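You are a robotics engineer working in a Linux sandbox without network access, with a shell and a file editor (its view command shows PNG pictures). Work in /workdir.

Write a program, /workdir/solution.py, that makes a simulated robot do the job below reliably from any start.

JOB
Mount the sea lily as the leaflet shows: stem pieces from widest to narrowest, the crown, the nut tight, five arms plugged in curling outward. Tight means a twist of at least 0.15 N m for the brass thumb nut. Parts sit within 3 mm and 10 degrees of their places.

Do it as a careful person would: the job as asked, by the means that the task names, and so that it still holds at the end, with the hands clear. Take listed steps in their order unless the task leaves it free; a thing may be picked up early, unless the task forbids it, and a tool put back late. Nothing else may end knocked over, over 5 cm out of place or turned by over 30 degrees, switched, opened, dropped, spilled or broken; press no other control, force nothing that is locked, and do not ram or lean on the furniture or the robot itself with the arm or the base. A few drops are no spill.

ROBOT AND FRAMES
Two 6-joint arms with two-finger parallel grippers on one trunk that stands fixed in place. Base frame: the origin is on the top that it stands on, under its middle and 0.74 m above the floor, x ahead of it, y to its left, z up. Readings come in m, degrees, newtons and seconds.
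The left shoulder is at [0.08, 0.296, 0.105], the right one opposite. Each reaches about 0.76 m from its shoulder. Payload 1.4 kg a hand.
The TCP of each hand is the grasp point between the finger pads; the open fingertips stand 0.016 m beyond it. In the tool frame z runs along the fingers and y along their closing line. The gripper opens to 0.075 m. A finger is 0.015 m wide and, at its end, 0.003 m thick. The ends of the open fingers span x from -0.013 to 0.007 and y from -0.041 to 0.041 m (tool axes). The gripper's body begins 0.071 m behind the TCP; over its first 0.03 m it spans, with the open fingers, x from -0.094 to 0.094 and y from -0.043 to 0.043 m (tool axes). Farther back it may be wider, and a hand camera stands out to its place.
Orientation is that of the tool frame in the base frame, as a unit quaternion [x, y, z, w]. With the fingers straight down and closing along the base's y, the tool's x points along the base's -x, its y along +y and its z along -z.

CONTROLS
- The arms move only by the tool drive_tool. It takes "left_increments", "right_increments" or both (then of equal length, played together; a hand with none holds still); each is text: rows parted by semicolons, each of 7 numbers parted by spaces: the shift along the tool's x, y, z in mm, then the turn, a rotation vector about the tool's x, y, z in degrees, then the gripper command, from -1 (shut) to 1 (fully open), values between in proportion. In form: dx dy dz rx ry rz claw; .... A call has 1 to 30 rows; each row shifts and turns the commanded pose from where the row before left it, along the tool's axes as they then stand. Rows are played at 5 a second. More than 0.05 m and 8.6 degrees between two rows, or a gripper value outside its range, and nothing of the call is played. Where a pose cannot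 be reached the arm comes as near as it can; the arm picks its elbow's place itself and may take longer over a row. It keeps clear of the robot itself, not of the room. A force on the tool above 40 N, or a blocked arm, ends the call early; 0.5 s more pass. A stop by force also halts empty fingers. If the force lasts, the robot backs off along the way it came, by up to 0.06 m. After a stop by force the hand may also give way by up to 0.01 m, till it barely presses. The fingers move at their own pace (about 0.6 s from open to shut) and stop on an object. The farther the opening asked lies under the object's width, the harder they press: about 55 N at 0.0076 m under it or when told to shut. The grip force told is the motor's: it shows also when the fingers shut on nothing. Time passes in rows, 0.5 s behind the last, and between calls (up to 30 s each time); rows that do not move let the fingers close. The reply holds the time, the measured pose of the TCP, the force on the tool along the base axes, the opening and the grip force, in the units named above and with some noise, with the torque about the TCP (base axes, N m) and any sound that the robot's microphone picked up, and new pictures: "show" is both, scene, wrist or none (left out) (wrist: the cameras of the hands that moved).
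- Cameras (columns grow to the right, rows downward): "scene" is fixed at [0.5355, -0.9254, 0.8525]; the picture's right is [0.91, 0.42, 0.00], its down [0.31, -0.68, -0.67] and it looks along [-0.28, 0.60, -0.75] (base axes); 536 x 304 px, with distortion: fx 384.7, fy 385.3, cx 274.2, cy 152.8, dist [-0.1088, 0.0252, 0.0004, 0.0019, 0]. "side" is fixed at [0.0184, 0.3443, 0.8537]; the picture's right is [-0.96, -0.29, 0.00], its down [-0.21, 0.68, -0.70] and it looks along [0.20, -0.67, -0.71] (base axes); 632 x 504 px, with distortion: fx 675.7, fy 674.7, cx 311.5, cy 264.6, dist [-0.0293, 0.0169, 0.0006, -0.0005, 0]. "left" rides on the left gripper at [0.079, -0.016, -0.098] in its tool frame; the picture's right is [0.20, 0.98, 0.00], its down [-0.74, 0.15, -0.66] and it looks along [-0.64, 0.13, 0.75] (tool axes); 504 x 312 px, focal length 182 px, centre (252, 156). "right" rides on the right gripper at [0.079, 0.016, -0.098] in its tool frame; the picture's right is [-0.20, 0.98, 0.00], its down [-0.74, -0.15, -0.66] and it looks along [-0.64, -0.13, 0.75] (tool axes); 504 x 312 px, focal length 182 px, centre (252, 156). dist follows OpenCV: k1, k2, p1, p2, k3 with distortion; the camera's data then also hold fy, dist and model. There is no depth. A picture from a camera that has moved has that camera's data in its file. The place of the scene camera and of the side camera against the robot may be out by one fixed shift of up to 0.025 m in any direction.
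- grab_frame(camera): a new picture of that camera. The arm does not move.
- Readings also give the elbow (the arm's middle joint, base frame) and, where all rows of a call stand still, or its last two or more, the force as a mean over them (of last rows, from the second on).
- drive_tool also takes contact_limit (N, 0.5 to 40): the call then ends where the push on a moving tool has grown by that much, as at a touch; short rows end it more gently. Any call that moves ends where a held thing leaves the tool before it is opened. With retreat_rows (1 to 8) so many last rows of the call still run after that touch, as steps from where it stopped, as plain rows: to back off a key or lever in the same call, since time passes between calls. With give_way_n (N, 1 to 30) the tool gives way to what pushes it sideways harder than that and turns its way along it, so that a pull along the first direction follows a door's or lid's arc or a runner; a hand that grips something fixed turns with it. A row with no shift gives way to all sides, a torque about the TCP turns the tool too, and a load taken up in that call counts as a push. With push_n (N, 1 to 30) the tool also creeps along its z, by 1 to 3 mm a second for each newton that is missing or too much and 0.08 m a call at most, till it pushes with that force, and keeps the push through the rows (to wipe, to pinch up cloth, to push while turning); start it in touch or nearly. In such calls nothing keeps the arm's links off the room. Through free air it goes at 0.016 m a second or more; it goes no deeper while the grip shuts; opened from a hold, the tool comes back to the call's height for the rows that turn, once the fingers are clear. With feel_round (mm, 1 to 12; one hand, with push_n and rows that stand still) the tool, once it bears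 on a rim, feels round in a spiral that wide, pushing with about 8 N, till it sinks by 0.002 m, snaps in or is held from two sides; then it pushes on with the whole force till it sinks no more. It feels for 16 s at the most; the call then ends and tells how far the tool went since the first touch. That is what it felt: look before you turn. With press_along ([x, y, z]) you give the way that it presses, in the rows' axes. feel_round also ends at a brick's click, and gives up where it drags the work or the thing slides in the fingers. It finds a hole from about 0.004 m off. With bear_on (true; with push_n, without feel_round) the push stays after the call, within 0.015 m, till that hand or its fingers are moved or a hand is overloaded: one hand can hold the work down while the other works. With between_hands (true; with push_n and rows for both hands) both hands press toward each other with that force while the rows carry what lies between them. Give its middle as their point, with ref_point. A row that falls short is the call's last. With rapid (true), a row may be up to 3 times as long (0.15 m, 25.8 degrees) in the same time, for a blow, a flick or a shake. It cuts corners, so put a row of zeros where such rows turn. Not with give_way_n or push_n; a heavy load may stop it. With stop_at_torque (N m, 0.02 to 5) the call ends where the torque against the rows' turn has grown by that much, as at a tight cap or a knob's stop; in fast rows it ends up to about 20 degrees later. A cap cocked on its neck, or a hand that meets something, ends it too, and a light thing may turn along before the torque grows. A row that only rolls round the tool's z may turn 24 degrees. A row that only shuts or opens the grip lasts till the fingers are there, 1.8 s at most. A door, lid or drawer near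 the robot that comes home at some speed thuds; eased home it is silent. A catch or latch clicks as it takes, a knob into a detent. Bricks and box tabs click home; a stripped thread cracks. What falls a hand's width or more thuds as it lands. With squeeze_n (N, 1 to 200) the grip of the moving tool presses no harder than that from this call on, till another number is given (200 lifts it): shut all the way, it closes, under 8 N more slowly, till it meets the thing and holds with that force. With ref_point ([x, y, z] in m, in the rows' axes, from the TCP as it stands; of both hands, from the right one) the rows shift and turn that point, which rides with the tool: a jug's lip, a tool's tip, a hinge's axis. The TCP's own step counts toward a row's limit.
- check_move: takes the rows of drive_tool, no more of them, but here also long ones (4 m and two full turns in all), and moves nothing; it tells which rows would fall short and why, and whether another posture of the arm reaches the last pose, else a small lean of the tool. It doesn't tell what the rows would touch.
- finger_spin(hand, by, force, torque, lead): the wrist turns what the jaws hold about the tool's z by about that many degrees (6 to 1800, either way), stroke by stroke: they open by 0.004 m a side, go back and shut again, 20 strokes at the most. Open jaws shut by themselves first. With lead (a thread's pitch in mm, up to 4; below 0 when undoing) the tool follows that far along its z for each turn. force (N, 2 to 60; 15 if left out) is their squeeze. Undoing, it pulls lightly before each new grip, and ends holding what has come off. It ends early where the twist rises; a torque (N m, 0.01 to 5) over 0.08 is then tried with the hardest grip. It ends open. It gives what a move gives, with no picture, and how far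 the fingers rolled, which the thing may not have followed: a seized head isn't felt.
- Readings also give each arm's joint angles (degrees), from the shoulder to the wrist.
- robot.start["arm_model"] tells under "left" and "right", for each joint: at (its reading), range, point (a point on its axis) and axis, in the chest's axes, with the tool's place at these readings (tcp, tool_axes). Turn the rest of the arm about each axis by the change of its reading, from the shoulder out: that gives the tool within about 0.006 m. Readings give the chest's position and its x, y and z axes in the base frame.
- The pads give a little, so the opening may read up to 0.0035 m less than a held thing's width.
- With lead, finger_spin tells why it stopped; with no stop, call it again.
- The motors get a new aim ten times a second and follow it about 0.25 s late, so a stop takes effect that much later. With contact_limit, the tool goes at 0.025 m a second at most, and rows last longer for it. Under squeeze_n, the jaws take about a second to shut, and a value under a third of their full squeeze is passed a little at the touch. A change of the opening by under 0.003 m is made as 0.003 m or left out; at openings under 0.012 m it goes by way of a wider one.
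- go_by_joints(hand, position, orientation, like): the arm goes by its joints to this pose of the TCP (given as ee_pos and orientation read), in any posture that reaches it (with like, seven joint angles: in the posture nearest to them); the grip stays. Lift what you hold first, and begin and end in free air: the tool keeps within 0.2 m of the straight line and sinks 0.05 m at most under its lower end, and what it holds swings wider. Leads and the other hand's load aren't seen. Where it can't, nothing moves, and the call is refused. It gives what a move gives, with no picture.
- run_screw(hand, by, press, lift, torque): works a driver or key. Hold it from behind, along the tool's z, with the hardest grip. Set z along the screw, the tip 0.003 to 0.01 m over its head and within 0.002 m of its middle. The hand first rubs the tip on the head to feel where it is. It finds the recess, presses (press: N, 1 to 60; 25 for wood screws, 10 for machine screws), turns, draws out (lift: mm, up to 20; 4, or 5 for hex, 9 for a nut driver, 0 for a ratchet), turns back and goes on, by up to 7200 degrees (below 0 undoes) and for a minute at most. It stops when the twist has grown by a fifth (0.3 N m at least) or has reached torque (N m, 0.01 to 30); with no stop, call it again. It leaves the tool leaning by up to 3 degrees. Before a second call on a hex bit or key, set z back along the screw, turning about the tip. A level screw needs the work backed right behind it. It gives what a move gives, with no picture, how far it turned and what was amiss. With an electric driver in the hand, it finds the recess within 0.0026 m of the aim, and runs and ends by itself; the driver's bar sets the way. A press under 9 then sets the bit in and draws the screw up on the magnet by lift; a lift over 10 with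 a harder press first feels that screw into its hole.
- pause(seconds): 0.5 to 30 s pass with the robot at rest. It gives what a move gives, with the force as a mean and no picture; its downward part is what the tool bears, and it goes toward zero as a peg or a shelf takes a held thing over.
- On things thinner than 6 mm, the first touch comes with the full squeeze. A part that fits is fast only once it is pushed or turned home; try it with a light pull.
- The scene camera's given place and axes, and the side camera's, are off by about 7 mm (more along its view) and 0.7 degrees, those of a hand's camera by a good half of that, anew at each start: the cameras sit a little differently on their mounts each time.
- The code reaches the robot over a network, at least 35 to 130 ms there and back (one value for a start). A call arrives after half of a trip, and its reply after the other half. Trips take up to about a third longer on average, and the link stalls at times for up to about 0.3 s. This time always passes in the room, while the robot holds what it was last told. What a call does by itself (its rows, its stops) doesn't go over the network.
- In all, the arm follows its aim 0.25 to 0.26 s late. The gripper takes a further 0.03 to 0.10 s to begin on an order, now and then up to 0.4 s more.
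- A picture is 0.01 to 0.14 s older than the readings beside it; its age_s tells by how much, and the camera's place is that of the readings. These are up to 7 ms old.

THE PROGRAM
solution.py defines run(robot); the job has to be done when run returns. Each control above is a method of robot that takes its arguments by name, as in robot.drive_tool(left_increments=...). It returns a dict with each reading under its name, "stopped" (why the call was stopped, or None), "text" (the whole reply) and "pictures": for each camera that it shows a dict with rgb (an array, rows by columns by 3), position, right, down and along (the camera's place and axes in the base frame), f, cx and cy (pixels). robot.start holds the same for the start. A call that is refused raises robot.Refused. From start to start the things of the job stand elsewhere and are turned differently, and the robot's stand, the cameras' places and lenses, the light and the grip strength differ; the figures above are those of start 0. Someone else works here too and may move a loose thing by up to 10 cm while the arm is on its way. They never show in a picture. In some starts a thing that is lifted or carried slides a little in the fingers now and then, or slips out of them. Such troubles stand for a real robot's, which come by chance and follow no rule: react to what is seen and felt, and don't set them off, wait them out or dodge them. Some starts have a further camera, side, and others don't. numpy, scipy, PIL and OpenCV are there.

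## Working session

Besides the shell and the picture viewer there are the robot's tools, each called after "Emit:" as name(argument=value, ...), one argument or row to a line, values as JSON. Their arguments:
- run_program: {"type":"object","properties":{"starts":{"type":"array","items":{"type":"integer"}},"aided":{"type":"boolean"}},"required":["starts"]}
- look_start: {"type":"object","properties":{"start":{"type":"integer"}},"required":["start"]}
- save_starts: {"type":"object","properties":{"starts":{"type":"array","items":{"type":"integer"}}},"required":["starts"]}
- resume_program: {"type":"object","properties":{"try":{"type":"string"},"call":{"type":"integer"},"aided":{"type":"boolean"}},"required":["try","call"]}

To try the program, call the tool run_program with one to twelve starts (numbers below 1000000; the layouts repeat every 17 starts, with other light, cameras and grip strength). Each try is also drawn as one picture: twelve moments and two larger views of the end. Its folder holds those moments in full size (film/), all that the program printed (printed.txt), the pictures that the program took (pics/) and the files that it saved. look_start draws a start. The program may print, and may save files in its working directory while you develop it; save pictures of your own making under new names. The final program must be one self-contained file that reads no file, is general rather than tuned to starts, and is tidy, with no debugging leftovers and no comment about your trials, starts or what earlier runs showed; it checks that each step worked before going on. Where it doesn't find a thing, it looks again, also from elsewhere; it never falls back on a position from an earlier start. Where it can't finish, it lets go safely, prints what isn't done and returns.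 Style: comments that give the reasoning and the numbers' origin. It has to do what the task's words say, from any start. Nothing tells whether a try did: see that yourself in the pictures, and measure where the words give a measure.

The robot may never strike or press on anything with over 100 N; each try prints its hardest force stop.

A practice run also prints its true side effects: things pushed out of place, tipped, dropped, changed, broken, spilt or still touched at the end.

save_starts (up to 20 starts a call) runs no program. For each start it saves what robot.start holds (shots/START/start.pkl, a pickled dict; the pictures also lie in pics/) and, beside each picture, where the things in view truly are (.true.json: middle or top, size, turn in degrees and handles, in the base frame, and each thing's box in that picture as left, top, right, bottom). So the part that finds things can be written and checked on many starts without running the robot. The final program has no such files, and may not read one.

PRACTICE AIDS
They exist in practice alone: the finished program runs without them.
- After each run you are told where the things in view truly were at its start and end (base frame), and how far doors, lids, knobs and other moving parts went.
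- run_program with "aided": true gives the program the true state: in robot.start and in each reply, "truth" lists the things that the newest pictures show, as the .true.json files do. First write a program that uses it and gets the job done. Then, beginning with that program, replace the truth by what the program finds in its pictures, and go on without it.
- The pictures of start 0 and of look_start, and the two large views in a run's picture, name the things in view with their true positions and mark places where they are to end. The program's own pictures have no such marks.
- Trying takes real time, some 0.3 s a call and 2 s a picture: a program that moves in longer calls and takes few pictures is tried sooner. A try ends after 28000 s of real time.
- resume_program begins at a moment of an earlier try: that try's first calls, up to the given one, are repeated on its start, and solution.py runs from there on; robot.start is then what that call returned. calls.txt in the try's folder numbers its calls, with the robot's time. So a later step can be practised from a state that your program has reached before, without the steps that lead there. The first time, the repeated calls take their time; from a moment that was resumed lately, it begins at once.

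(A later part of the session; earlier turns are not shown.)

```bash
cd /workdir && cat src/i_arms.py
```

```text
    # ---- the holder

    def look_at_holder(self):
        """Seen from the side, both its ends show clearly."""
        self.hand.opening = 0.075
        view = self.look_at(np.r_[self.holder[:2], 0.02], (0.28, 0.24), (50, 40, 60, 30, 20), (45, 50, 40, 55, 35))
        before = self.holder
        self.locate_holder([view])
        say('holder', (self.holder - before) * 1000)
        if self.holder_home is None and len(self.waiting) == 5:
            self.face_holder([self.hand.view])

    def end_grips(self):
        """Grasps round the holder from its near end, in its own frame."""
        pose = flat_pose(self.holder)
        outward = 180 * (pose[:3, 0] @ (pose[:3, 3] - self.foot) < 0)
        return [frame(along * heading(outward) + 0.019 * UP, facing(outward, lean))
                for along, lean in product((-0.06, -0.085, -0.02, 0.03), (20, 33, 8, 42))]

    def plan_slide(self, goals, wanted):
        """(goal, grasp, the hand's last pose, opening) for the first goal to which the holder can be slid, or None.

        The fingers go round its near end. While an arm stands in the way of that, they take that arm instead:
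        the pads then twist its curved stalk, and so the holder, until they are straight behind it.
        """
        hand, start, others = self.hand, flat_pose(self.holder), self.blocks(but=['holder'])
        swept = np.vstack([others, block(self.rod, SLAB_TOP, 0.088)]) if self.free else others  # the base may yet turn
        outline = np.array([(x, y, 0.02) for x in np.linspace(-0.09, 0.09, 9) for y in (-0.03, 0.04)])

        def room(x):
            return clearance(np.c_[place(flat_pose(x), outline), np.zeros(len(outline))], swept)

        def gets_to(grasp, opening, holes):
            blocks = np.vstack([others] + [part_blocks('arm', self.stand_of(hole)) for hole in holes])
            return (self.clear([grasp, backed(grasp, 0.025)], opening, blocks)
                    and hand.route(hand.joints_for(backed(grasp, 0.025)), self.blocks()) is not None)

        by_end = [(start @ grip, grip, 0.075) for grip in self.end_grips() if gets_to(start @ grip, 0.075, self.waiting)]

        @lru_cache(None)
        def by_arm(turn):
            hole = self.nearest_hole()
            holds = [(stalk_grasp(self.stand_of(hole), -turn, lean),
                      inverse(start) @ stalk_grasp(self.stand_of(hole), 0, lean), ARM_OPENING) for lean in (42, 50)]
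            return [hold for hold in holds if gets_to(hold[0], ARM_OPENING, set(self.waiting) - {hole})]

        # The obstacles are drawn too large, so as little room as the holder has had will do.
        need = min(0.013, room(self.holder), room(self.holder if self.waiting else self.holder_home)) - 0.001
        for goal in goals:
            if min(map(room, np.linspace(self.holder, goal, 5))) < need or not wanted(goal):
                continue
            for grasp, grip, opening in by_end + (by_arm(round(np.degrees(goal[2] - self.holder[2]))) if self.waiting else []):
                end = flat_pose(goal) @ grip
                way = [stepped(grasp, gap(grasp, end) * share) for share in (0.25, 0.5, 0.75)]
                if self.clear([end, backed(end, 0.025), *way], opening, others):
                    return goal, grasp, end, opening
        return None

    def slide_holder(self, goals, wanted=lambda goal: True):
        """Slides the holder over the table to the first of the goals that will do. False if none will."""
        hand, plan = self.hand, self.plan_slide(goals, wanted)
        if plan is None:
            return False
        goal, grasp, end, hand.opening = plan
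        say('drag', self.holder, goal, hand.opening, lean_of(grasp))
        hand.travel(backed(grasp, 0.025), self.blocks())
        hand.line(grasp, 0.008)
        hand.settle(grasp, 0.001)
        hand.grip(0)
        if hand.width < plan[-1] - 0.02 or hand.width < 0.004:
            raise Trouble('the fingers did not get the holder')
        self.holder_home = self.holder if self.holder_home is None else self.holder_home
        hand.line(shifted(end, 0.001 * UP), 0.005)
        hand.settle(end, 0.002)
        say('dragged', hand.width, hand.force)
        self.holder = np.array(goal)
        hand.release(plan[-1])
        hand.line(backed(hand.pose, 0.025))
        self.look_at_holder()
        return True

    def draw_holder_near(self):
        """Brings the arms that are left, or at least the next one, to where the hand gets straight behind them.

        There the forearm has to pass the lily with all its arms, also to take the empty holder back.
        """
        moves = product(np.arange(-0.2, 0.01, 0.02), np.arange(-0.12, 0.05, 0.02), np.radians(np.arange(-60, 11, 10)))
        goals = [self.holder + move for move in sorted(moves, key=lambda m: norm(np.multiply(m, [1, 1.5, 0.15])))]
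        blocks = np.vstack([self.blocks(but=['holder']), block(self.rod, 0.25, 0.06, foot=0.22)])

        def handy(goal, holes):
            grasps = (flat_pose(goal) @ grip for grip in self.end_grips()[:8])
            return (all(self.holder_lean(self.stand_of(hole, goal), blocks, 8) for hole in holes)
                    and any(self.clear([grasp, backed(grasp)], 0.075, blocks, 0.01, 8) for grasp in grasps))

        return any(self.slide_holder(goals, lambda goal: handy(goal, holes))
                   for holes in ([max(self.waiting), min(self.waiting)], [self.nearest_hole()]))

    def return_holder(self, again):
        """Slides it back as near as the lily lets the forearm, if need be in stages with a new hold for each."""
        def off(x):
            return astray(x, self.holder_home)

        def one_hold_serves(*places):
            return any(self.clear([flat_pose(x) @ grip for x in places], 0.075, blocks, 0.008) for grip in self.end_grips())

        if self.holder_home is None:
            return
        self.look_at_holder()
        blocks = self.blocks(but=['holder'])
        shifts = [np.zeros(3), *(out * heading(turn) for out in (0.02, 0.032, 0.041) for turn in range(0, 360, 30))]
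        near = sorted((self.holder_home + shift + np.radians(turn) * UP
                       for shift in shifts for turn in (0, -12, 12, -19, 19, -24, 24)), key=off)
        for _ in range(4):
            goals = [goal for goal in near if off(goal) < off(self.holder) - 0.1]
            halves = ((np.r_[(goal + self.holder)[:2] / 2, goal[2]], goal) for goal in goals if off(self.holder) > 1.2)
            stages = (half for half, goal in halves if one_hold_serves(goal, half))
            if off(self.holder) < 0.5 or not self.slide_holder(chain(goals, stages)) or off(self.holder) < 0.9:
                break
        if off(self.holder) > 0.97:
            raise Trouble('the holder is not back in its place')

    # ---- the arms

    def holder_lean(self, stand, blocks, room=3):
        """A lean with which the hand gets straight behind an arm that stands in the holder, or None.

        From any other side the pads would twist the curved stalk, and the holder with it.
        """
        for lean in (42, 47, 37):
            grasp = stalk_grasp(stand, 0, lean)
            if self.clear([grasp, backed(grasp), shifted(grasp, 0.035 * UP)], ARM_OPENING, blocks, room=room):
                return lean
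        return None

    def nearest_hole(self):
        return min(self.waiting, key=lambda hole: norm(self.stand_of(hole)[:3, 3] - self.foot))

    def next_arm(self):
        """The nearest arm in the holder, and the lean to grasp it with."""
        for _ in range(4):
            lean = self.holder_lean(self.stand_of(self.nearest_hole()), self.blocks(but=['holder']))
            if lean is not None:
                return self.nearest_hole(), lean
            if not self.draw_holder_near():
                break
        raise Trouble('an arm is out of reach')

    def take_arm(self, hole, lean, again):
        """Draws an arm out of the holder. False if the holder has been moved."""
        hand, before = self.hand, self.holder
        hand.opening, self.last_seen = ARM_OPENING, self.stand_of(hole)[:3, 3]
        view = hand.travel(backed(stalk_grasp(self.stand_of(hole), 0, lean)), self.blocks(), look=True)
        self.locate_holder([view])
        say('near holder', (self.holder - before) * 1000)
        if norm((self.holder - before) * [1, 1, 0.1]) > 0.006 or hand.view is not view:
            return False
        grasp = stalk_grasp(self.stand_of(hole), 0, lean)
        hand.line(grasp, 0.008)
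        hand.settle(grasp, 0.0006)
        hand.grip(0, look=True)
        say('grip arm', hole, lean, hand.width, (inverse(hand.pose) @ self.stand_of(hole))[:3, 3] * 1000)
        if not 0.004 < hand.width < 0.009:
            if again and hand.width < 0.002:
                self.waiting.remove(hole)
            raise Trouble('the fingers did not get the arm')
        # So far out, the hand's height is off by up to 2 mm, which this flat view would double into the distance.
        share, holder = fit_shape([hand.view], HOLDER, np.r_[self.holder, 0])
        holder = holder if share > 0.5 else np.r_[self.holder, 0]
        self.holder = holder[:3]
        stand, first = self.stand_of(hole, holder), hand.pose
        self.carry('arm', stand, stalk_grasp(stand, 0, lean))
        self.waiting.remove(hole)
        # A leaning peg wedges in its hole and takes the holder along, so the arm is first set straight.
        straight = stand @ frame(-PEG / 2 * UP, rot([0, -ARM_LEAN, 0])) @ frame(PEG / 2 * UP) @ inverse(stand) @ first
        hand.line(straight)
        hand.line(shifted(straight, 0.019 * UP), 0.003, onward=True, shake=0.5, look=True)
        share, after = fit_shape([hand.view], HOLDER, holder)
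        say('lifted', share, (after - holder) * 1000, holder[3] * 1000, truth(self, 'holder'))
        if share < 0.5 or after[3] > holder[3] + 0.004:
            hand.line(shifted(straight, 0.002 * UP), 0.003, onward=True, shake=0.5)
            if hand.pose[2, 3] < straight[2, 3] + 0.005:
                hand.release(ARM_OPENING)
                self.waiting.append(hole)
                raise Trouble('the holder came up with the arm')
        hand.line(shifted(straight, 0.035 * UP), 0.01, onward=True)
        return True

    @property
    def free(self):
        return [k for k in range(5) if k not in self.plugged]

    def shown(self, sockets, eye):
        """Those of the sockets that neither the nut nor another arm hides."""
        def hiding(k):
            nut = [*self.crown[:2], CROWN_TOP + 0.006, 0.0115]
            return np.vstack([nut] + [part_balls('arm', self.socket_of(other)) for other in self.plugged if other != k])

        return [k for k in sockets if self.crown is None or in_sight(self.socket_of(k)[:3, 3], eye, hiding(k), 0.0025)]

    def look_at_sockets(self, sockets, twists=(0, 15, -15, 30, -30, 45, -45, 60, -60)):
        """A picture that shows at least one of them, or None."""
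        return self.look_at(self.rod + CROWN_TOP * UP, (0.18, 0.21, 0.24), twists, (42, 50, 58),
                            liked=lambda eye: self.shown(sockets, eye))

    def look_at_crown(self, turned=0.0):
        """Finds base and crown anew, after the hand has swung round by `turned` with a plugged arm.

        The crown's turn shows in its free sockets; if all are hidden, it stays as reckoned.
        """
        before, crown = self.base, self.crown
        if turned:
            self.crown = crown + np.radians(turned + min(PLAY, -turned / 3)) * UP
        if not len(self.hand.load):
            self.hand.opening = ARM_OPENING
        view = self.look_at(self.rod + 0.07 * UP, (0.3, 0.33, 0.26), (0, -20, 20, -40, 40), (42, 50, 58))
        self.base = self.locate(SLAB, before, [view])
        say('base', (self.base - before) * [1000, 1000, 57.3], truth(self, 'base'))
        along = wrap(np.degrees(self.base[2] - before[2]))
        if turned < -25:
            self.base_turns = along < turned / 2
        if crown is not None:
            self.crown = np.r_[self.base[:2], crown[2] + np.radians(along) if self.base_turns or not turned else self.crown[2]]
        for twists in ((0, 15, -15, 30, -30, 45, -45, 60, -60), (45, 30, 60), (-45, -30, -60)):
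            view = self.look_at_sockets(self.free, twists)
            if view is not None and self.shown(self.free, view.eye):
                yaw = None if self.crown is None else self.crown[2]
                crown, share = fit_crown(view, self.rod + CROWN_TOP * UP, yaw, self.shown(self.free, view.eye))
                say('crown', self.shown(self.free, view.eye), (crown[:2] - self.base[:2]) * 1000, np.degrees(crown[2]), None if self.crown is None else np.degrees(crown[2] - self.crown[2]), share, truth(self, 'crown'))
                if share > 0.6 and norm(crown[:2] - self.base[:2]) < 0.005:
                    self.crown = crown
                    return self.check_sockets(view)
        if self.crown is None:
            raise Trouble('could not make out the sockets of the crown')

    def check_sockets(self, view):
        """An arm has not stayed in if its socket shows: with its edges, and less than half as bright as the top beside it."""
        for k in self.shown(self.unchecked, view.eye):
            spots = place(self.socket_of(k), np.array([(0, 0, 0), (0.0015, 0, 0), (0, 0.0048, 0), (0, -0.0048, 0)]))
            shade = pale(view.colours(spots))
            say('socket', k, shade[:2].mean() / shade[2:].min())
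            self.unchecked.remove(k)
            edges = fit_crown(view, self.rod + CROWN_TOP * UP, self.crown[2], [k])[1]
            if shade[:2].mean() < 0.45 * shade[2:].min() and edges > 0.7:
                say('ARM GONE', k)
                self.plugged.remove(k)

    def check_arms(self, again):
        for _ in range(3):
            view = self.look_at_sockets(self.unchecked)
            if view is not None:
                self.check_sockets(view)

    def socket_for(self, held, margin=0.001):
        """The free socket in which an arm that is held so can be plugged best, or None."""
        poses = {k: self.socket_of(k) @ inverse(held) for k in self.free}
        for k, pose in sorted(poses.items(), key=lambda item: abs(self.twist_of(item[1]) - 12)):
            if self.clear([pose, shifted(pose, 0.03 * UP), self.way_out(pose)], ARM_OPENING, self.blocks(), margin):
                return k
        return None

    @staticmethod
    def way_out(pose):
        return shifted(pose, 0.03 * UP - 0.03 * pose[:3, 2])

    def turn_wanted(self, last=False):
        """By how much the crown is still to be turned. That is always clockwise, which cannot undo the nut.

        Under the nut the crown may turn by itself or take the base along; then the base has to come
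        full circle. Else the crown ends as the leaflet has it.
        """
        base = np.degrees(self.base[2] - self.base_home[2])
        crown = np.degrees(self.crown[2] - self.base[2]) + 90
        if self.free and not last:
            return -360
        if not -18 < wrap(base) < 10:
            return -(base % 360) - PLAY
        return 0 if self.base_turns or abs(wrap(crown, 72)) < 7 else -(crown % 72) - 3

    def turn_possible(self, pose, most):
        """How far the hand can swing clockwise round the rod from this pose."""
        axis, blocks, by = frame(self.rod), self.blocks(but=range(5)), 0
        while by > most:
            then = axis @ frame([0, 0, 0], yawed(max(by - 4, most))) @ inverse(axis) @ pose
            if self.twist_of(then) < -44 or not self.clear([then, self.way_out(then)], ARM_OPENING, blocks):
                break
            by = max(by - 4, most)
        return by

    def turn_and_leave(self, most):
        """Turns the crown by the plugged arm that the hand holds, and lets go."""
        hand = self.hand
        by, first = self.turn_possible(hand.pose, most), hand.pose
        if by < -3 and hand.width > 0.004:
            # A base that turns along creeps by a few millimetres each time, so it is led back.
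            back = (self.base_home - self.base)[:2]
            self.swing_round(self.crown, by, np.clip(back, by / 8000, -by / 8000) * (self.base_turns and norm(back) < 0.04))
        turned = wrap(bearing(hand.pose[:3, 1]) - bearing(first[:3, 1]))
        say('turned', by, turned, hand.force, hand.reply['right_wrist_torque'])
        hand.release(ARM_OPENING)
        hand.withdraw(self.way_out(hand.pose))
        self.look_at_crown(turned)

    def turn_crown(self, most=-360):
        """Takes hold of a plugged arm to turn the crown on."""
        hand, best = self.hand, (-3, None, None)
        for swing, k, lean in product((0, 180), self.plugged, (42, 52)):
            grasp = stalk_grasp(self.socket_of(k), swing, lean)
            way = [stepped(grasp, share * gap(grasp, self.way_out(grasp))) for share in np.linspace(0, 1, 6)]
            if self.clear(way, ARM_OPENING, self.blocks(), 0.001):
                best = min(best, (self.turn_possible(grasp, most), k, grasp), key=lambda b: b[0])
            if best[0] <= max(-30, most):
                break
        _, k, grasp = best
        if grasp is None:
            raise Trouble('found no hold to turn the crown by')
        hand.opening = ARM_OPENING
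        hand.travel(self.way_out(grasp), self.blocks())
        hand.line(grasp, 0.008)
        hand.settle(grasp, 0.001)
        hand.grip(0)
        say('regrip', k, hand.width)
        if hand.width < 0.004:
            raise Trouble('the fingers did not get the arm')
        self.turn_and_leave(most)

    def bring_to_socket(self):
        """Takes the held arm over a free socket. Returns its number and its frame as it shows from there."""
        self.last_seen = self.rod
        for _ in range(3):
            k, top = self.socket_for(self.held, -0.002), np.r_[self.crown[:2], CROWN_TOP]
            if k is None:
                break
            hover = shifted(self.socket_of(k) @ inverse(self.held), (PEG + 0.025) * UP)
            middle = fit_rim(self.hand.travel(hover, self.blocks(), look=True), top)
            if middle is not None:
                # This flat view counts for less than the earlier one. In both, the blurred edges show a little too far out.
                return k, shifted(self.socket_of(k) @ frame([-0.0007, -0.0002, 0]), (middle - top) * [0.35, 0.35, 1])
            say('no rim')
            self.look_at_crown()
        raise Trouble('no free socket is within reach')

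    def plug(self):
        hand, (k, socket) = self.hand, self.bring_to_socket()
        tip, mouth, axes = place(self.held, -PEG * UP), socket[:3, 3], (socket @ inverse(self.held))[:3, :3]
        # A touch beside the socket tells whether the arm has slid down in the fingers.
        beside = 0.007 * socket[:3, 1] * (1 if (k + 1) % 5 in self.free else -1)
        hand.line(frame(mouth + beside + 0.012 * UP - axes @ tip, axes), 0.008)
        slid = hand.touch(tip, mouth + beside + 0.01 * UP, 0.016) - mouth[2]
        say('over crown', hand.width, self.twist_of(hand.pose), 'slid', slid * 1000)
        tip = tip - slid * axes[2]
        hand.settle(frame(mouth + 0.003 * UP - axes @ tip, axes), 0.0006)
        if not hand.feed(tip, mouth, 0.006) and hand.draw_up():
            raise Trouble('an arm does not go into its socket')
        depth = mouth[2] - hand.press(tip, mouth[2] - PEG)
        if depth > PEG + 0.0035:
            raise Trouble('an arm went past its socket')
        if depth < PEG - 0.001:  # Held a little aslant, the peg jams. Let go of, it drops home.
            say('JAM', depth)
            hand.release(ARM_OPENING)
            hand.grip(0)
            hand.press(tip, mouth[2] - PEG)
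        self.plugged.append(k)
        self.unchecked.append(k)
        hand.load = NO_LOAD

    def plug_arm(self, again):
        """Brings an arm from the holder to the crown, and turns that on so that the next socket comes within reach."""
        if again or self.crown is None:
            self.look_at_crown()
            if not len(self.hand.load):
                self.look_at_holder()
        for _ in range(12):
            if len(self.hand.load):
                self.plug()
                return self.turn_and_leave(self.turn_wanted())
            if not self.waiting:
                return
            hole, lean = self.next_arm()
            stand = self.stand_of(hole)
            if self.socket_for(inverse(stalk_grasp(stand, 0, lean)) @ stand) is None:
                self.turn_crown()
            else:
                self.take_arm(hole, lean, again)
        raise Trouble('an arm could not be brought to the crown')

    def plug_fallen_arm(self, again):
        """It is held across its curl and by the very fingertips, which is no hold to turn the crown by."""
        self.look_at_crown()
        if not len(self.hand.load):
            self.take('arm', True)
        self.plug()
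        self.turn_and_leave(0)

    def square_up(self, again):
        if again:
            self.look_at_crown()
        for _ in range(12):
            if not self.plugged or not self.turn_wanted(last=True):
                return
            self.turn_crown(self.turn_wanted(last=True))
        raise Trouble('the base is not turned back')

    # ---- the whole job

    def back_off(self, keep):
        """Frees the hand after a step has failed. Unless it is to `keep` what it holds, it sets that down on the table."""
        hand = self.hand
        with suppress(Trouble):
            if len(hand.load) and hand.draw_up():
                goals = (self.spot_for(self.carried, self.held, lean_of(hand.pose) - less) for less in (0, 10, 20))
                if keep:
                    return
                for goal in (goal for goal in goals if goal is not None):
                    return self.put_down(goal)
        with suppress(Trouble):
            self.let_go()

    def let_go(self):
        hand = self.hand
        if hand.width > 0.002:  # fingers that shut on nothing may be between two things, and stay shut
            hand.release(max(hand.width + 0.012, ARM_OPENING))
        if clearance(hand.balls(hand.q), self.blocks()) < 0.012:
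            ways = [self.way_out(hand.pose), shifted(hand.pose, 0.03 * UP), backed(hand.pose), shifted(hand.pose, 0.012 * UP)]
            hand.withdraw(next((way for way in ways if hand.joints_for(way, hand.q) is not None), hand.pose))
        hand.robot.pause(seconds=3)  # what has fallen may still roll

    def attempt(self, step, *what, tries=4):
        """Does a step, if need be several times over. False if it fails each time."""
        for count in range(tries):
            try:
                step(*what, count > 0)
                return True
            except Exception as trouble:  # also a fit that breaks down on a poor picture
                self.troubles.append(str(trouble))
                say('TROUBLE', trouble if isinstance(trouble, Trouble) else _tb.format_exc()[-500:])
                save(self, 'trouble%d' % (len(self.hand.robot.log) - 1))
            self.back_off(keep=self.carried == 'arm' and count < tries - 1)
        return False

    def park(self, again):
        self.hand.travel(self.polar(*SURVEY[6 if again else 0]), self.blocks())

    def build(self):
        if self.attempt(self.survey, tries=2) and all(self.attempt(self.mount, name) for name in list(PARTS)[:-1]):
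            self.attempt(self.align_crown, tries=1)
            if self.attempt(self.screw_nut):
                save(self, 'tight')
                self.finish()
        self.attempt(self.park)

    def finish(self):
        """Plugs the arms in, and puts base and holder back as they were."""
        self.base_home = self.base if self.base_home is None else self.base_home
        for _ in range(2):
            for _ in range(8):
                fallen = len(self.free) > len(self.waiting)
                if not (fallen and self.attempt(self.plug_fallen_arm, tries=2) or self.waiting and self.attempt(self.plug_arm)):
                    break
                save(self, 'arm%d' % len(self.plugged))
            count = len(self.plugged)
            self.attempt(self.square_up)
            self.attempt(self.check_arms)
            if len(self.plugged) == count:
                break
        self.attempt(self.return_holder)
        say('DONE', self.unchecked, np.degrees(wrap(self.base[2] - self.base_home[2], 2 * np.pi)), wrap(np.degrees(self.crown[2] - self.base[2]) + 90, 72))

    def undone(self):
        missing = [f'the {name} is not mounted' for name in PARTS if name not in self.mounted]
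        if self.free:
            missing.append(f'{len(self.free)} of the arms are not plugged in')
        for name, x, home in (('base', self.base, self.base_home), ('holder', self.holder, self.holder_home)):
            if home is not None and astray(x, home) > 1:
                missing.append(f'the {name} is not back in its place')
        return missing


def run(robot):
    job = Job(robot)
    job.build()
    if job.undone():
        print('Not done: ' + '; '.join(job.undone()) + '. Troubles: ' + '; '.join(dict.fromkeys(job.troubles)) + '.')
    else:
        print('The sea lily is mounted.')
```

```bash
cd /workdir && cat src/f_job.py src/d_t_parts.py src/d_u_fallen.py; cat dev/harness.py dev/mk.sh dev/x12.py dev/x17.py dev/off.py dev/ed.py
```

```text
# ---------------------------------------------------------------- the job

ROD_TOP, CROWN_TOP, HOLDFAST_TOP, SLAB_TOP = 0.176, 0.166, 0.036, 0.026
ARM_OPENING = 0.02
PLAY = 8  # degrees by which the hand swings round a plugged arm before the crown follows
RAISED = np.array([0, 0, 0, 0, 0, 0, 1, 1])  # a block's heights
# Hand poses to look from: distance and bearing from the arm's foot, height, turn of the camera from that
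# bearing, lean. They pass over or short of the rod and exercise every joint.
SURVEY = [(0.27, -60, 0.15, 45, 0), (0.25, -60, 0.15, 100, 0), (0.2, -55, 0.2, 45, 20), (0.16, -35, 0.15, 0, -4),
          (0.15, 0, 0.15, 0, -4), (0.15, 35, 0.15, 0, -4), (0.17, 65, 0.16, 0, 0), (0.23, 65, 0.15, -100, 0),
          (0.22, 55, 0.21, -50, 28), (0.25, 30, 0.22, -35, 30), (0.24, 5, 0.25, 0, 32), (0.27, -15, 0.22, 35, 27),
          (0.3, -35, 0.195, 20, 15), (0.37, -35, 0.2, 35, 30), (0.38, -15, 0.22, -15, 27)]


def name_of(discs, names):
    """Which of these parts the sightings show, or None."""
    radius = np.median([disc.radius for disc in discs[:3]])
    fits = [(abs(PARTS[name].radius - radius), name) for name in names if PARTS[name].kind == discs[0].kind]
    return min(fits + [(0.0015, None)], key=lambda fit: fit[0])[1]


def low_grip(axes, name):
    """The TCP's height at which the hand passes 3.5 mm over the table, or skims it for a thin arm."""
    balls = hand_balls(0.03)
    return (0.0005 if name == 'arm' else 0.0035) - (balls[:, :3] @ axes[2] - balls[:, 3]).min()


def ahead_of(pose):
    """The spot of the table that the fingers point at."""
    return place(pose, [0, 0, pose[2, 3] / -pose[2, 2]])


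def astray(x, home):
    """1 at the 5 cm or 30 degrees that a thing may be out of place."""
    return max(norm(x[:2] - home[:2]) / 0.05, abs(wrap(np.degrees(x[2] - home[2]))) / 30)


def opening_for(name):
    return ARM_OPENING + 0.01 if name == 'arm' else min(0.075, 2 * PARTS[name].radius + 0.015)


class Job:
    def __init__(self, robot):
        self.hand = Hand(robot)
        self.foot = self.hand.arm.foot
        self.base = self.holder = self.crown = None  # each (x, y, yaw)
        self.easel = np.zeros((0, 8))
        self.loose = {}  # name: pose, of the parts that stand or lie about
        self.named_from = {}  # name: the distance from which the part was measured
        self.mounted, self.offsets = [], []
        self.waiting, self.plugged = list(range(5)), []  # the holder's and the crown's holes that have an arm
        self.unchecked = []  # the sockets that have not been in sight since they got their arms
        self.carried = self.held = None  # the name of the part in the hand, and its pose there
        self.last_seen = self.foot + 0.2 * heading(0)  # where to look first for a missing part
        self.base_home = self.holder_home = None  # how base and holder are to be left, once they have been moved
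        self.troubles = []
        self.base_turns = False  # whether the base goes along when the crown is turned

    # ---- the scene

    def polar(self, out, turn, z, twist, lean):
        return frame(self.foot + out * heading(turn) + z * UP, facing(turn + twist, lean))

    def turn_to(self, point):
        return bearing(point[:2] - self.foot[:2])

    def twist_of(self, pose):
        """By how much the hand's camera looks to the left of straight out."""
        return wrap(bearing(pose[:3, 1]) - 90 - self.turn_to(pose[:3, 3]))

    @property
    def rod(self):
        return np.r_[self.base[:2], 0]

    @property
    def stack_top(self):
        return HOLDFAST_TOP + sum(PARTS[name].height for name in self.mounted)

    def stand_of(self, hole, holder=None):
        """The frame of the arm in a hole of the holder. Its peg has play, so it leans toward its curl."""
        pose = flat_pose(self.holder if holder is None else holder)
        return pose @ frame([0.034 * (hole - 2), 0, 0.02], yawed(90) @ rot([0, ARM_LEAN, 0]))

    def socket_of(self, k):
        """The frame of an arm seated in a socket of the crown."""
        turn = np.degrees(self.crown[2]) + 72 * k
        return frame(np.r_[self.crown[:2], CROWN_TOP] + SOCKET_OUT * heading(turn), yawed(turn))

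    def blocks(self, but=()):
        """Everything that the arm has to keep clear of. `but` may name parts, 'holder' and sockets."""
        blocks = [self.easel, block([0, 0], 1.0, 0.045)]
        if 'foot' not in but:
            blocks.append(block(self.foot, 0.16, 0.045))
        blocks += [part_blocks(name, pose) for name, pose in self.loose.items() if name not in but]
        if self.base is not None:
            if 'slab' not in but:
                corners = place(flat_pose(self.base), SLAB.corners)
                for corner, side in zip(corners, np.roll(corners, -1, 0) - corners):
                    middle = corner + side / 2 + 0.025 * heading(bearing(side) + 90)
                    blocks.append(block(middle, SLAB_TOP + 0.001, 0.001, (norm(side) / 2, 0.025), np.radians(bearing(side))))
            z = HOLDFAST_TOP
            blocks += [block(self.rod, z, 0.03), block(self.rod, ROD_TOP, 0.003)]
            for part in map(PARTS.get, self.mounted):
                blocks.append(block(self.rod, z + part.height, part.radius, foot=z))
                z += part.height
        if self.holder is not None and 'holder' not in but:
            blocks.append(block(self.holder, 0.021, 0, (0.09, 0.03), self.holder[2]))
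            blocks += [part_blocks('arm', self.stand_of(hole)) for hole in self.waiting]
        blocks += [part_blocks('arm', self.socket_of(k)) for k in self.plugged if k not in but]
        return np.vstack(blocks)

    def floor_at(self, points):
        """The height of the table, the slab or the holder under each point."""
        floor = np.zeros(np.shape(points)[:-1])
        for shape, x in ((SLAB, self.base), (HOLDER, self.holder)):
            corners = place(flat_pose(x), shape.corners)
            inward = np.cross(UP, np.roll(corners, -1, 0) - corners)
            floor = np.where((points @ inward.T > (corners * inward).sum(1)).all(-1), corners[0, 2], floor)
        return floor

    def clear(self, poses, opening, blocks, margin=0.004, room=3):
        """Whether the empty hand can take these poses, that far from the blocks and off the table."""
        for pose in poses:
            q = self.hand.joints_for(pose, room=room)
            if q is None:
                return False
            if clearance(self.hand.balls(q, opening, NO_LOAD) + margin * np.r_[UP, 0], blocks + margin * RAISED) < margin:
                return False
        return True

    # ---- looking

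    def look_at(self, point, distances, twists=(0, 20, -20, 40, -40), slopes=(42, 35, 50, 28, 58), liked=lambda eye: True):
        """A picture that shows the point between its top and the fingers, 19 or 11 degrees off the fingers' way.

        The camera takes the first distance, slope (from upright) and twist that it can and that is `liked`.
        None if there is no such place.
        """
        hand, blocks = self.hand, self.blocks()
        for distance, off, slope, twist in product(distances, (19, 11), slopes, twists):
            turn = self.turn_to(point) + twist
            eye, axes = point - distance * facing(turn, slope)[:, 2], facing(turn, slope - off)
            pose = frame(eye - axes @ hand.model.mount()[:3, 3], axes)
            if liked(eye) and self.can_look_from(pose, blocks):
                return hand.travel(pose, blocks, look=True)
        return None

    def can_look_from(self, pose, blocks, off_foot=0.07):
        hand, q = self.hand, self.hand.joints_for(pose, room=3)
        return (q is not None and clearance(hand.balls(q), blocks) > 0.012 and self.off_foot(q) > off_foot
                and hand.route(q, blocks) is not None)

    def off_foot(self, q):
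        """How far the hand keeps from the axis of the arm's own pedestal."""
        balls = self.hand.balls(q, 0.075, NO_LOAD)[:-len(LINK_RADII)]
        return clearance(balls + [0, 0, 1, 0], block(self.foot, 1.17))

    def tour(self, near):
        """Pictures from the places of the survey, first from those that look toward `near`."""
        poses = [self.polar(*stop) for stop in SURVEY]
        for pose in sorted(poses, key=lambda pose: norm(ahead_of(pose)[:2] - near[:2])):
            if self.can_look_from(pose, self.blocks(), 0):
                yield self.hand.travel(pose, self.blocks(), look=True)

    def locate(self, shape, last, views):
        """Where the slab or the holder is, by these pictures or else by more of them."""
        views = [view for view in views if view is not None]
        share, x = fit_shape(views, shape, last)
        if share > max(0.5, 0.9 * shape.share) and norm(x[:2] - last[:2]) < 0.003:
            return x
        for view in chain(views[-1:], self.tour(last)):
            views = [other for other in views[-2:] if other is not view] + [view]
            x = find_shape(views, shape, last, 0.14)
            if x is not None:
                return x
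        raise Trouble(f'the {shape.name} is nowhere to be seen')

    def locate_holder(self, views):
        holder = self.locate(HOLDER, self.holder, views)
        self.holder = np.r_[holder[:2], self.holder[2] + wrap(holder[2] - self.holder[2], np.pi)]

    def face_holder(self, views):
        """The holder is alike at both ends. The arms' curls, paler than the gaps between them, tell its sides apart."""
        def contrast(holder, view):
            curls = np.vstack([place(self.stand_of(hole, holder), ARM[-5:-1, :3]) for hole in self.waiting])
            points = curls + np.array([0, 0.017, -0.017])[:, None, None] * heading(np.degrees(holder[2]))
            shade, shown = np.log(pale(view.colours(points))), view.sees(points).all(0)
            return ((shade[0] - shade[1:].mean(0)) * shown).mean()

        turned = self.holder + [0, 0, np.pi]
        say('curl', sum(contrast(self.holder, view) for view in views), sum(contrast(turned, view) for view in views))
        if sum(contrast(turned, view) - contrast(self.holder, view) for view in views) > 0.25:
            self.holder = turned

    def take_in(self, views):
        """Notes the parts that stand upright on the table in these pictures."""
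        discs = [d for view in views for d in find_discs(view)]
        crowns = [d for d in discs if d.kind == 'crown']
        # A socket of the crown, or the holdfast round the rod, can pass for a stem piece.
        discs = [d for d in discs if d.kind == 'crown' or not any(norm((d.top - c.top)[:2]) < 0.036 for c in crowns)]
        discs = [d for d in discs if norm((d.top - self.rod)[:2]) > 0.06]
        found = []
        for group in sorted(group_discs(discs, 0.005), key=len):
            top, distance = group[0].top, norm(group[0].top - group[0].view.eye)
            name = name_of(group, set(PARTS) - set(self.mounted))
            if name is None:
                continue
            # From afar a piece can pass for the next in size, so the nearest look at a place names what stands there.
            for other in [other for other, pose in self.loose.items() if norm((pose[:3, 3] - top)[:2]) < 0.008]:
                if upright(other, self.loose.pop(other)):
                    distance, name = min((distance, name), (self.named_from.get(other, 0), other))
            self.loose[name], self.named_from[name] = frame(top * [1, 1, 0.5]), distance
            found.append(name)
        return found

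    def survey(self, again):
        """Looks at the table from many sides, learns the arm's errors from that, and finds the things."""
        hand = self.hand
        views = [hand.travel(self.polar(*stop), self.blocks(), look=True) for stop in SURVEY]
        calibrate(hand.model, views)
        balance_colours(hand.model, views)
        for _ in range(2):
            spots, misfit = calibrate(hand.model, views, level_marks(views), rounds=8)
        self.easel = easel_blocks(spots)
        self.base = find_shape(views, SLAB, self.foot + 0.32 * heading(0), 0.2)
        self.holder = find_shape(views, HOLDER, self.foot + 0.48 * heading(-18), 0.24)
        if misfit > 1 or self.base is None or self.holder is None:
            raise Trouble('could not make out the base and the holder')
        self.holder[2] = np.radians(self.turn_to(self.holder) + wrap(np.degrees(self.holder[2]) - self.turn_to(self.holder), 180))
        self.face_holder(views)
        self.take_in(views)
        self.views = views
        save(self, 'survey')

# ---------------------------------------------------------------- the parts' shapes

Part = namedtuple('Part', 'kind radius height')
PARTS = {name: Part(kind, radius, TOPS[kind]) for name, kind, radius in [
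    ('widest stem piece', 'stem', 0.0178), ('wide stem piece', 'stem', 0.0155),
    ('middling stem piece', 'stem', 0.01325), ('narrow stem piece', 'stem', 0.0109),
    ('narrowest stem piece', 'stem', 0.00885), ('crown', 'crown', CROWN_RADIUS), ('nut', 'nut', 0.0113)]}
# An arm as balls (x, y, z, radius) about the top of its peg; it curls toward x.
ARM = np.array([(0, 0, -9, 3), (0, 0, -4, 3), (0, 0, 0, 4.3), (0.45, 0, 10, 4), (1.3, 0, 20, 3.7), (2.4, 0, 30, 3.5),
                (4.1, 0, 40, 3.3), (7.2, 0, 50, 3.1), (12.9, 0, 60, 3), (21.5, 0, 70, 2.7), (33, 0, 78, 2.5),
                (38, 0, 81, 2)]) / 1000
PEG, ARM_LEAN = 0.012, np.radians(2.3)
ARCH = rot([0, np.radians(69), 0])  # brings an arm's two ends level


def rings(name):
    """(z, radius) of a round part's edges. Its frame lies in its middle, with z along its bore."""
    _, radius, height = PARTS[name]
    return [(height / 2, radius)] + ([(-0.0045, 0.0285), (-height / 2, 0.009)] if name == 'crown' else [(-height / 2, radius)])


def stands(pose):
    return abs(pose[..., 2, 2]) > 0.92


def upright(name, pose):
    """Stem pieces and the nut are alike at both ends."""
    return name != 'arm' and stands(pose) and (pose[2, 2] > 0 or name != 'crown')


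def part_balls(name, pose):
    if name == 'arm':
        return np.c_[place(pose, ARM[:, :3]), np.maximum(ARM[:, 3], 0.0045)]  # with its feathers
    return np.array([[*pose[:3, 3], PARTS[name].radius]])


def part_blocks(name, pose):
    if name == 'arm':
        return np.vstack([block(b, b[2] + b[3], b[3], foot=b[2] - b[3]) for b in part_balls(name, pose)])
    _, radius, height = PARTS[name]
    top = pose[2, 3] + height / 2 * abs(pose[2, 2]) + radius * norm(pose[:2, 2])
    return block(pose[:3, 3], top, radius if stands(pose) else np.hypot(radius, height / 2))


def lowest(name, pose):
    if name == 'arm':
        return (place(pose, ARM[:, :3])[:, 2] - ARM[:, 3]).min()
    return pose[2, 3] + min(z * pose[2, 2] - radius * norm(pose[:2, 2]) for z, radius in rings(name))


def arches(pose):
    """Whether a loose arm stands on its peg and its tip. Pads that pinch its curved stalk twist it into that pose."""
    return pose[2, :3] @ ARCH[2] > 0.95


def settled(name, pose):
    """How a part comes to rest on the table that is let go of in this pose."""
< truncated lines 293-307 >
... 2]


def pinched(name, held):
    """How a part lies in the hand once the pads have closed on it: they turn an arm's curl away from the gripper."""
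    if name != 'arm' or abs(held[1, 1]) > 0.9:
        return held
    at, along = waist(name, held)
    turns = [frame(at, rot(along / norm(along) * angle)) @ frame(-at) @ held for angle in np.radians(range(0, 360, 5))]
    return max(turns, key=lambda turned: turned[2, 0])


def stalk_grasp(stand, swing, lean):
    """A grasp on a standing arm, `swing` degrees round from straight behind its curl.

    It is 42 mm up the stalk, so that the camera clears the table and the crown.
    """
    low, high = place(stand, ARM[[6, 7], :3])
    turn = bearing(stand[:3, 0]) - swing
    tip = -np.arctan2(heading(turn + 90) @ (high - low), (high - low)[2])  # lays the pads along the stalk
    axes = rot(heading(turn) * tip) @ facing(turn, lean)
    return frame(0.8 * low + 0.2 * high - 0.005 * axes[:, 2], axes)


def in_sight(point, eye, balls, margin):
    """Whether the line from a point to the eye passes all balls."""
    way = (eye - point) / norm(eye - point)
    along = np.maximum((balls[:, :3] - point) @ way, 0)
    return (norm(balls[:, :3] - point - along[:, None] * way) > balls[:, 3] + margin).all()


# ---------------------------------------------------------------- finding a part that has fallen

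def ivory(view, known):
    """For each pixel 1 on ivory or brass, -1 on anything else, and 0 where the gripper or a known block hides the table."""
    table = table_tint(tint(view.rgb), view.free)
    green, blue = view.rgb[..., 1] + 4, view.rgb[..., 2] + 4
    image = np.float32(np.clip(cv2.blur((green - np.exp(table[1]) * blue) / (3 + 0.025 * green), (2, 2)) - 1.8, -1, 1))
    image[(image < 0) & ~view.free] = 0
    round_it = heading(np.arange(15, 360, 30))
    for x, y, yaw, *half, radius, foot, top in known:
        outline = place(flat_pose([x, y, yaw]), np.sign(round_it) * [*half, 0] + (radius + 0.003) * round_it)
        corners = np.vstack([outline + max(foot, 0) * UP, outline + top * UP])
        if view.sees(corners, False).any():
            cv2.fillConvexPoly(image, cv2.convexHull(np.int32(view.pixels(corners))), 0)
    image[[0, -1]] = image[:, [0, -1]] = 0
    return image


def probes(name, view, turns, middles):
    """Pixels just inside and just outside of a part's outline, for many poses at once."""
    def placed(points):
        return points @ turns.transpose(0, 2, 1) + middles[:, None]

    if name == 'arm':
        spine = placed(ARM[:, :3])
        aside = np.cross(np.gradient(spine, axis=1), spine - view.eye)
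        aside /= norm(aside)[..., None]
        width = np.interp(ARM[:, 2:3], [-0.004, 0, 0.02, 0.05, 0.07, 0.081], [0.003, 0.0043, 0.005, 0.007, 0.007, 0.004])
        ends = placed(np.array([(0, 0, -15), (0, 0, -20), (45, 0, 85), (49, 0, 87)]) / 1000)
        inner = [spine + side * 0.55 * width * aside for side in (-1, 1)]
        outer = [spine + side * (width + 0.002) * aside for side in (-1, 1)] + [ends]
        return view.pixels(np.hstack(inner)), view.pixels(np.hstack(outer))
    ways = heading(np.arange(0, 360, 15))
    rims = view.pixels(placed(np.vstack([radius * ways + z * UP for z, radius in rings(name)])))
    centre, ways = view.pixels(middles)[:, None], ways[:, :2]
    reach = ((rims - centre) @ ways.T).max(1)
    reach = (reach[:, None] / np.maximum(ways @ ways.T, 1e-6)).min(2)[..., None]
    return centre + np.hstack([(reach - 1.5) * ways, 0.5 * (reach * ways)[:, ::3]]), centre + (reach + 2) * ways


def rest_heights(name, turns, places, floor_at):
    """How high a part's frame is when the part rests there, so turned."""
    if name == 'arm':
        balls = ARM[:, :3] @ turns.transpose(0, 2, 1)
        return (floor_at(balls + places[:, None]) + ARM[:, 3] - balls[..., 2]).max(1)
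    return floor_at(places) + np.max([radius * norm(turns[:, :2, 2]) - z * turns[:, 2, 2] for z, radius in rings(name)], 0)


def likely_poses(name, seeds, dice, count=12000):
    """Turns and places in which a part may lie over some seed, and whether it leans on something."""
    # (roll, tilt): an arm lies on either side or arches; the crown stands, lies on its bevel or its rim, or is upside down.
    rests = {'arm': [(0, 90), (180, 90), (-90, 69)], 'crown': [(0, 0), (0, 28), (0, 90), (0, 180)]}.get(name, [(0, 0), (0, 90)])
    leaning = (dice.random(count) < 0.6) & (name == 'arm')
    angles = np.c_[dice.choice(rests, count) + leaning[:, None] * dice.normal(0, (180, 20), (count, 2)), dice.uniform(0, 360, count)]
    turns = Rotation.from_euler('zxz', angles, degrees=True).as_matrix()
    on_part = dice.choice(ARM[:, :3], count) * (name == 'arm')
    return turns, dice.choice(seeds, count) - np.einsum('nij,nj->ni', turns, on_part), leaning


def fit_fallen(name, sights, floor_at, near, within):
    """(score up to 1, pose) of a part that lies at most `within` from the pose `near`, from (view, ivory image) pairs.

    With `within` 0 it still lies the same way up. Many random poses are scored by their outlines,
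    and the best of them are improved by ever smaller random steps.
    """
    def scored(turns, places, leaning):
        middles = np.c_[places[:, :2], rest_heights(name, turns, places, floor_at)]
        scores = -0.08 * leaning
        for view, image in sights:
            inner, outer = (sample(image, at)[..., 0].mean(1) for at in probes(name, view, turns, middles))
            scores = scores + (inner - outer) / 2 / len(sights)
        return scores, middles

    dice = np.random.default_rng(0)
    if within:
        grid = level_grid(near[:3, 3], within, 0.003, 0).reshape(-1, 3)
        grid[:, 2] = floor_at(grid) + dice.uniform(0.003, 0.02, len(grid))
        seeds = grid[np.mean([view.colours(grid, image)[:, 0] for view, image in sights], 0) > 0.3]
        if not len(seeds):
            return 0, near
        turns, places, leaning = likely_poses(name, seeds, dice)
        best = np.argsort(-scored(turns, places, leaning)[0])[:40]
        turns, places, leaning = turns[best], places[best], leaning[best]
    else:
        turns, places, leaning = np.tile(near[:3, :3], (8, 1, 1)), np.tile(near[:3, 3], (8, 1)), np.zeros(8, bool)
    pivot, turnable = ARM[6, :3] * (name == 'arm'), np.maximum(leaning[:, None], ~stands(turns)[:, None] * UP)
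    for size in np.geomspace(1, 0.06, 16):
        parent = np.repeat(np.arange(len(turns)), 30)
        steps = dice.normal(0, size, (len(parent), 6)) * (np.arange(len(parent)) % 30 > 0)[:, None]
        new = Rotation.from_rotvec(0.2 * steps[:, :3] * turnable[parent]).as_matrix() @ turns[parent]
        scores, middles = scored(new, places[parent] + (turns[parent] - new) @ pivot + 0.004 * steps[:, 3:], leaning[parent])
        best = scores.reshape(-1, 30).argmax(1) + 30 * np.arange(len(turns))
        turns, places, scores = new[best], middles[best], scores[best]
    return scores.max(), frame(places[scores.argmax()], turns[scores.argmax()])

import pickle as _pk, traceback as _tb
np.set_printoptions(precision=2,suppress=True,linewidth=220)
def _slim(r,i):
    r=dict(r);P={}
    for c,p in r.get('pictures',{}).items():
        cv2.imwrite(f'img_{i}_{c}.png',np.asarray(p['rgb'])[...,::-1]);P[c]={a:b for a,b in p.items() if a!='rgb'}
    r['pictures']=P
    return r
class _Log:
    def __init__(s,robot): s.r=robot;s.start=robot.start;s.Refused=robot.Refused;s.log=[('start',{},dict(robot.start))];s.t=0
    def __getattr__(s,n):
        f=getattr(s.r,n)
        def g(**k):
            r=f(**k);s.log.append((n,k,_slim(r,len(s.log))));s.t=r.get('time',s.t)
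            ex=[l for l in r['text'].split('\n') if not l.startswith(('stops so far','left_','right_','time','chest','right joints allow','left joints allow','every row'))]
            if ex and n!='check_move' and 'stop_at_torque' not in k: say('   >>',n,{a:b for a,b in k.items() if 'incre' not in a},*[e.replace("right hand out of reach, approached as far as the arm can","OOR").replace("; the commanded pose is now the measured one","")[:130] for e in ex])
            return r
        return g
_L=None
_QUIET=globals().get("_QUIET",())
def say(*a):
    if _QUIET and str(a[0]).strip() in _QUIET:
        open("more.txt","a").write(" ".join(map(str,("[%d]"%(len(_L.log)-1),*a)))+"\n");return
    print('[%d %.0f]'%(len(_L.log)-1,_L.t),*[('%.4g'%x if isinstance(x,float) else x) for x in a])
_run=run
def run(robot):
    global _L
    _L=_Log(robot)
    try: _run(_L)
    except Exception: print(" | ".join(l.strip() for l in _tb.format_exc().split("\n") if "File" in l or (l and l[0]!=" "))[-420:])
    finally:
        if 'REPLAY' not in globals(): _pk.dump(_L.log,open('log.pkl','wb'))

def save(job,tag):
    r=job.hand.robot;job.hand.robot=None
    _pk.dump(_flat(job),open(f'state_{tag}.pkl','wb'));job.hand.robot=r;job.views=[]
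    say('saved',tag)
def _flat(o):
    n=type(o).__name__
    if n=='View':
        d=dict(o.__dict__);d['matches']={};d['features']=None;d['rgb']=d['rgb'].astype(np.uint8);return ('@','View',d)
    if n in('Job','Hand','Model','Kinematics'): return ('@',n,{k:_flat(v) for k,v in o.__dict__.items()})
    if type(o) is list: return [_flat(v) for v in o]
    return o
def _unflat(o):
    if type(o) is tuple and len(o)==3 and isinstance(o[0],str) and o[0]=='@':
        c=globals()[o[1]];x=c.__new__(c);x.__dict__={k:_unflat(v) for k,v in o[2].items()}
        if o[1]=='View': x.rgb=x.rgb.astype(np.float32)
        return x
    if type(o) is list: return [_unflat(v) for v in o]
    return o
def restore(robot,run,tag):
    job=_unflat(_pk.load(open(f'/workdir/runs/{run}/state_{tag}.pkl','rb')));job.hand.robot=robot
    job.hand.model.__dict__.setdefault('gains',np.ones(3,np.float32));job.__dict__.setdefault('named_from',{});job.__dict__.setdefault('unchecked',[]);job.__dict__.setdefault('troubles',[])
    return job
def truth(job,name):
    return [(t['centre'],t['yaw'],t['tilt']) for t in job.hand.reply.get('truth') or [] if name in t['name']]
#!/bin/bash
cd /workdir; cat src/[a-y]_*.py $1 dev/harness.py > solution.py; python3 -c "import ast;ast.parse(open('solution.py').read())"
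_QUIET=('tap','align','stroke','grip','down','saved','at rod','mounted','more','near holder','over crown','turned','in','grip arm','crown','plan','stack','lifted','base','holder','nut touch','nut tight','curl','socket','regrip','drag','dragged')
_plug=Job.plug
_T=[[2.5,0,0],[0,3,0],[0,-3,0],[-2.5,0,0]]*3
def plug(job):
    h0=job.held
    job.held=frame([0,0,0],rot(np.radians(_T.pop(0))))@h0
    job.held[:3,3]+=place(h0,-PEG*UP)-place(job.held,-PEG*UP)
    try: _plug(job)
    finally: job.held=h0
Job.plug=plug
def run(robot):
    job=restore(robot,'045_start44','trouble505');hand=job.hand;hand.note(robot.start)
    for k in range(3): job.attempt(job.plug_arm)
_QUIET=('tap','near holder','grip arm','lifted','base','crown','socket','holder','curl','drag','dragged','saved','turned')
import os,glob,pickle,time,sys
os.environ['OMP_NUM_THREADS']='1';os.environ['OPENBLAS_NUM_THREADS']='1'
open('/tmp/all_src.py','w').write(''.join(open(f).read() for f in sorted(glob.glob('/workdir/src/[a-y]_*.py'))));exec(compile(open('/tmp/all_src.py').read(),'/tmp/all_src.py','exec'))
def say(*a): print(*a)
from PIL import Image
np.set_printoptions(precision=2,suppress=True,linewidth=190)
SET=[0,1,2,4,5,6,7,9,10,12,14,16]
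def load(run):
    L=pickle.load(open(f'/workdir/runs/{run}/log.pkl','rb'))
    st=L[0]['reply'];model=Model(st);V=[];q=model.joints(st);side=np.zeros(6)
    for l in L[1:]:
        r=l['reply']
        if 'right_joint angles' not in r: continue
        q2=model.joints(r);side=np.clip(side+(q2-q)/np.radians(0.11),-1,1);q=q2
        if 'right' in r.get('pictures',{}):
            v=View(model,r,side);v.tag=l['tag'];v.truth=r.get('truth');V.append(v)
    return model,V,st
def dump(name,*o):
    pickle.dump(o,open(f'/workdir/dev/{name}.pkl','wb'))
def get(name): return pickle.load(open(f'/workdir/dev/{name}.pkl','rb'))
def show(ims,cols,scale=1,out='/workdir/pics/v.png'):
    ims=[np.clip(i,0,255).astype(np.uint8) for i in ims]
    ims=[cv2.resize(i if i.ndim==3 and i.shape[2]==3 else np.dstack([i]*3),None,fx=scale,fy=scale,interpolation=cv2.INTER_CUBIC if scale>=1 else cv2.INTER_AREA) for i in ims]
    H=max(i.shape[0] for i in ims);W=max(i.shape[1] for i in ims)
    ims=[np.pad(i,((0,H-i.shape[0]),(0,W-i.shape[1]),(0,0))) for i in ims]
    ims+= [ims[0]*0]*(-len(ims)%cols)
    Image.fromarray(np.vstack([np.hstack(ims[i:i+cols]) for i in range(0,len(ims),cols)])).save(out)
def truths(V):
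    T={}
    for v in V[::-1]:
        for t in v.truth or []: T[t['name']]=t
    return T
def gauge(V):
    """rigid map truth frame -> my frame, from the discs"""
    T=truths(V);A=[];B=[]
    for g in group_discs([d for v in V[:15] for d in find_discs(v)],0.012):
        if len(g)<2: continue
        t=min(T.values(),key=lambda t:norm(np.array(t['centre'][:2])-g[0].top[:2]))
        A.append(t['centre'][:2]);B.append(np.mean([d.top[:2] for d in g[:3]],0))
    A=np.array(A);B=np.array(B);a=A-A.mean(0);b=B-B.mean(0)
    ang=np.degrees(np.arctan2((a[:,0]*b[:,1]-a[:,1]*b[:,0]).sum(),(a*b).sum()));R=yawed(ang)
    return frame(np.r_[B.mean(0),0]-R@np.r_[A.mean(0),0],R),ang
_h=open('/workdir/dev/harness.py').read();exec(_h[_h.index('def _flat'):_h.index('def truth(')].replace('_pk','pickle'))
def replay(run,tag='survey',job=None):
    """job at the checkpoint, and per call (index,name,kwargs,reply,q,side,view)"""
    job=job or restore(None,run,tag);m=job.hand.model
    L=pickle.load(open(f'/workdir/runs/{run}/log.pkl','rb'));q=None;side=np.zeros(6);out=[]
    for i,(n,k,r) in enumerate(L):
        if 'right_joint angles' not in r: out.append(None);continue
        for c,p in r.get('pictures',{}).items():
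            if 'rgb' not in p: p['rgb']=cv2.imread(f'/workdir/runs/{run}/img_{i}_{c}.png')[...,::-1].copy()
        q2=m.joints(r)
        if q is not None: side=np.clip(side+(q2-q)/np.radians(0.12),-1,1)
        q=q2
        out.append(dict(i=i,n=n,k=k,r=r,q=q,side=side,pose=m.tool(q,side),v=View(m,r,side) if 'right' in r.get('pictures',{}) else None))
    return job,out
def crop(v,at,h=50,w=None):
    c=v.pixels(np.array(at)) if len(at)==3 else at
    return cv2.getRectSubPix(v.rgb,(2*(w or h),2*h),(float(round(c[0]))-0.5,float(round(c[1]))-0.5))
import glob
def edit(*pairs):
    """each pair is applied in whichever source file holds it"""
    F={p:open(p).read() for p in sorted(glob.glob('/workdir/src/[a-z]_*.py'))}
    for a,b in (p for p in pairs if not isinstance(p,str)):
        key=a[0] if isinstance(a,tuple) else a
        hit=[p for p in F if key in F[p]];assert len(hit)==1,(key,hit)
        s=F[hit[0]]
        if isinstance(a,tuple): a=s[s.index(a[0]):s.index(a[1],s.index(a[0])+1) if a[1] else None]
        assert s.count(a)==1,(a,s.count(a))
        F[hit[0]]=s.replace(a,b)
    for p in F: open(p,'w').write(F[p])
```

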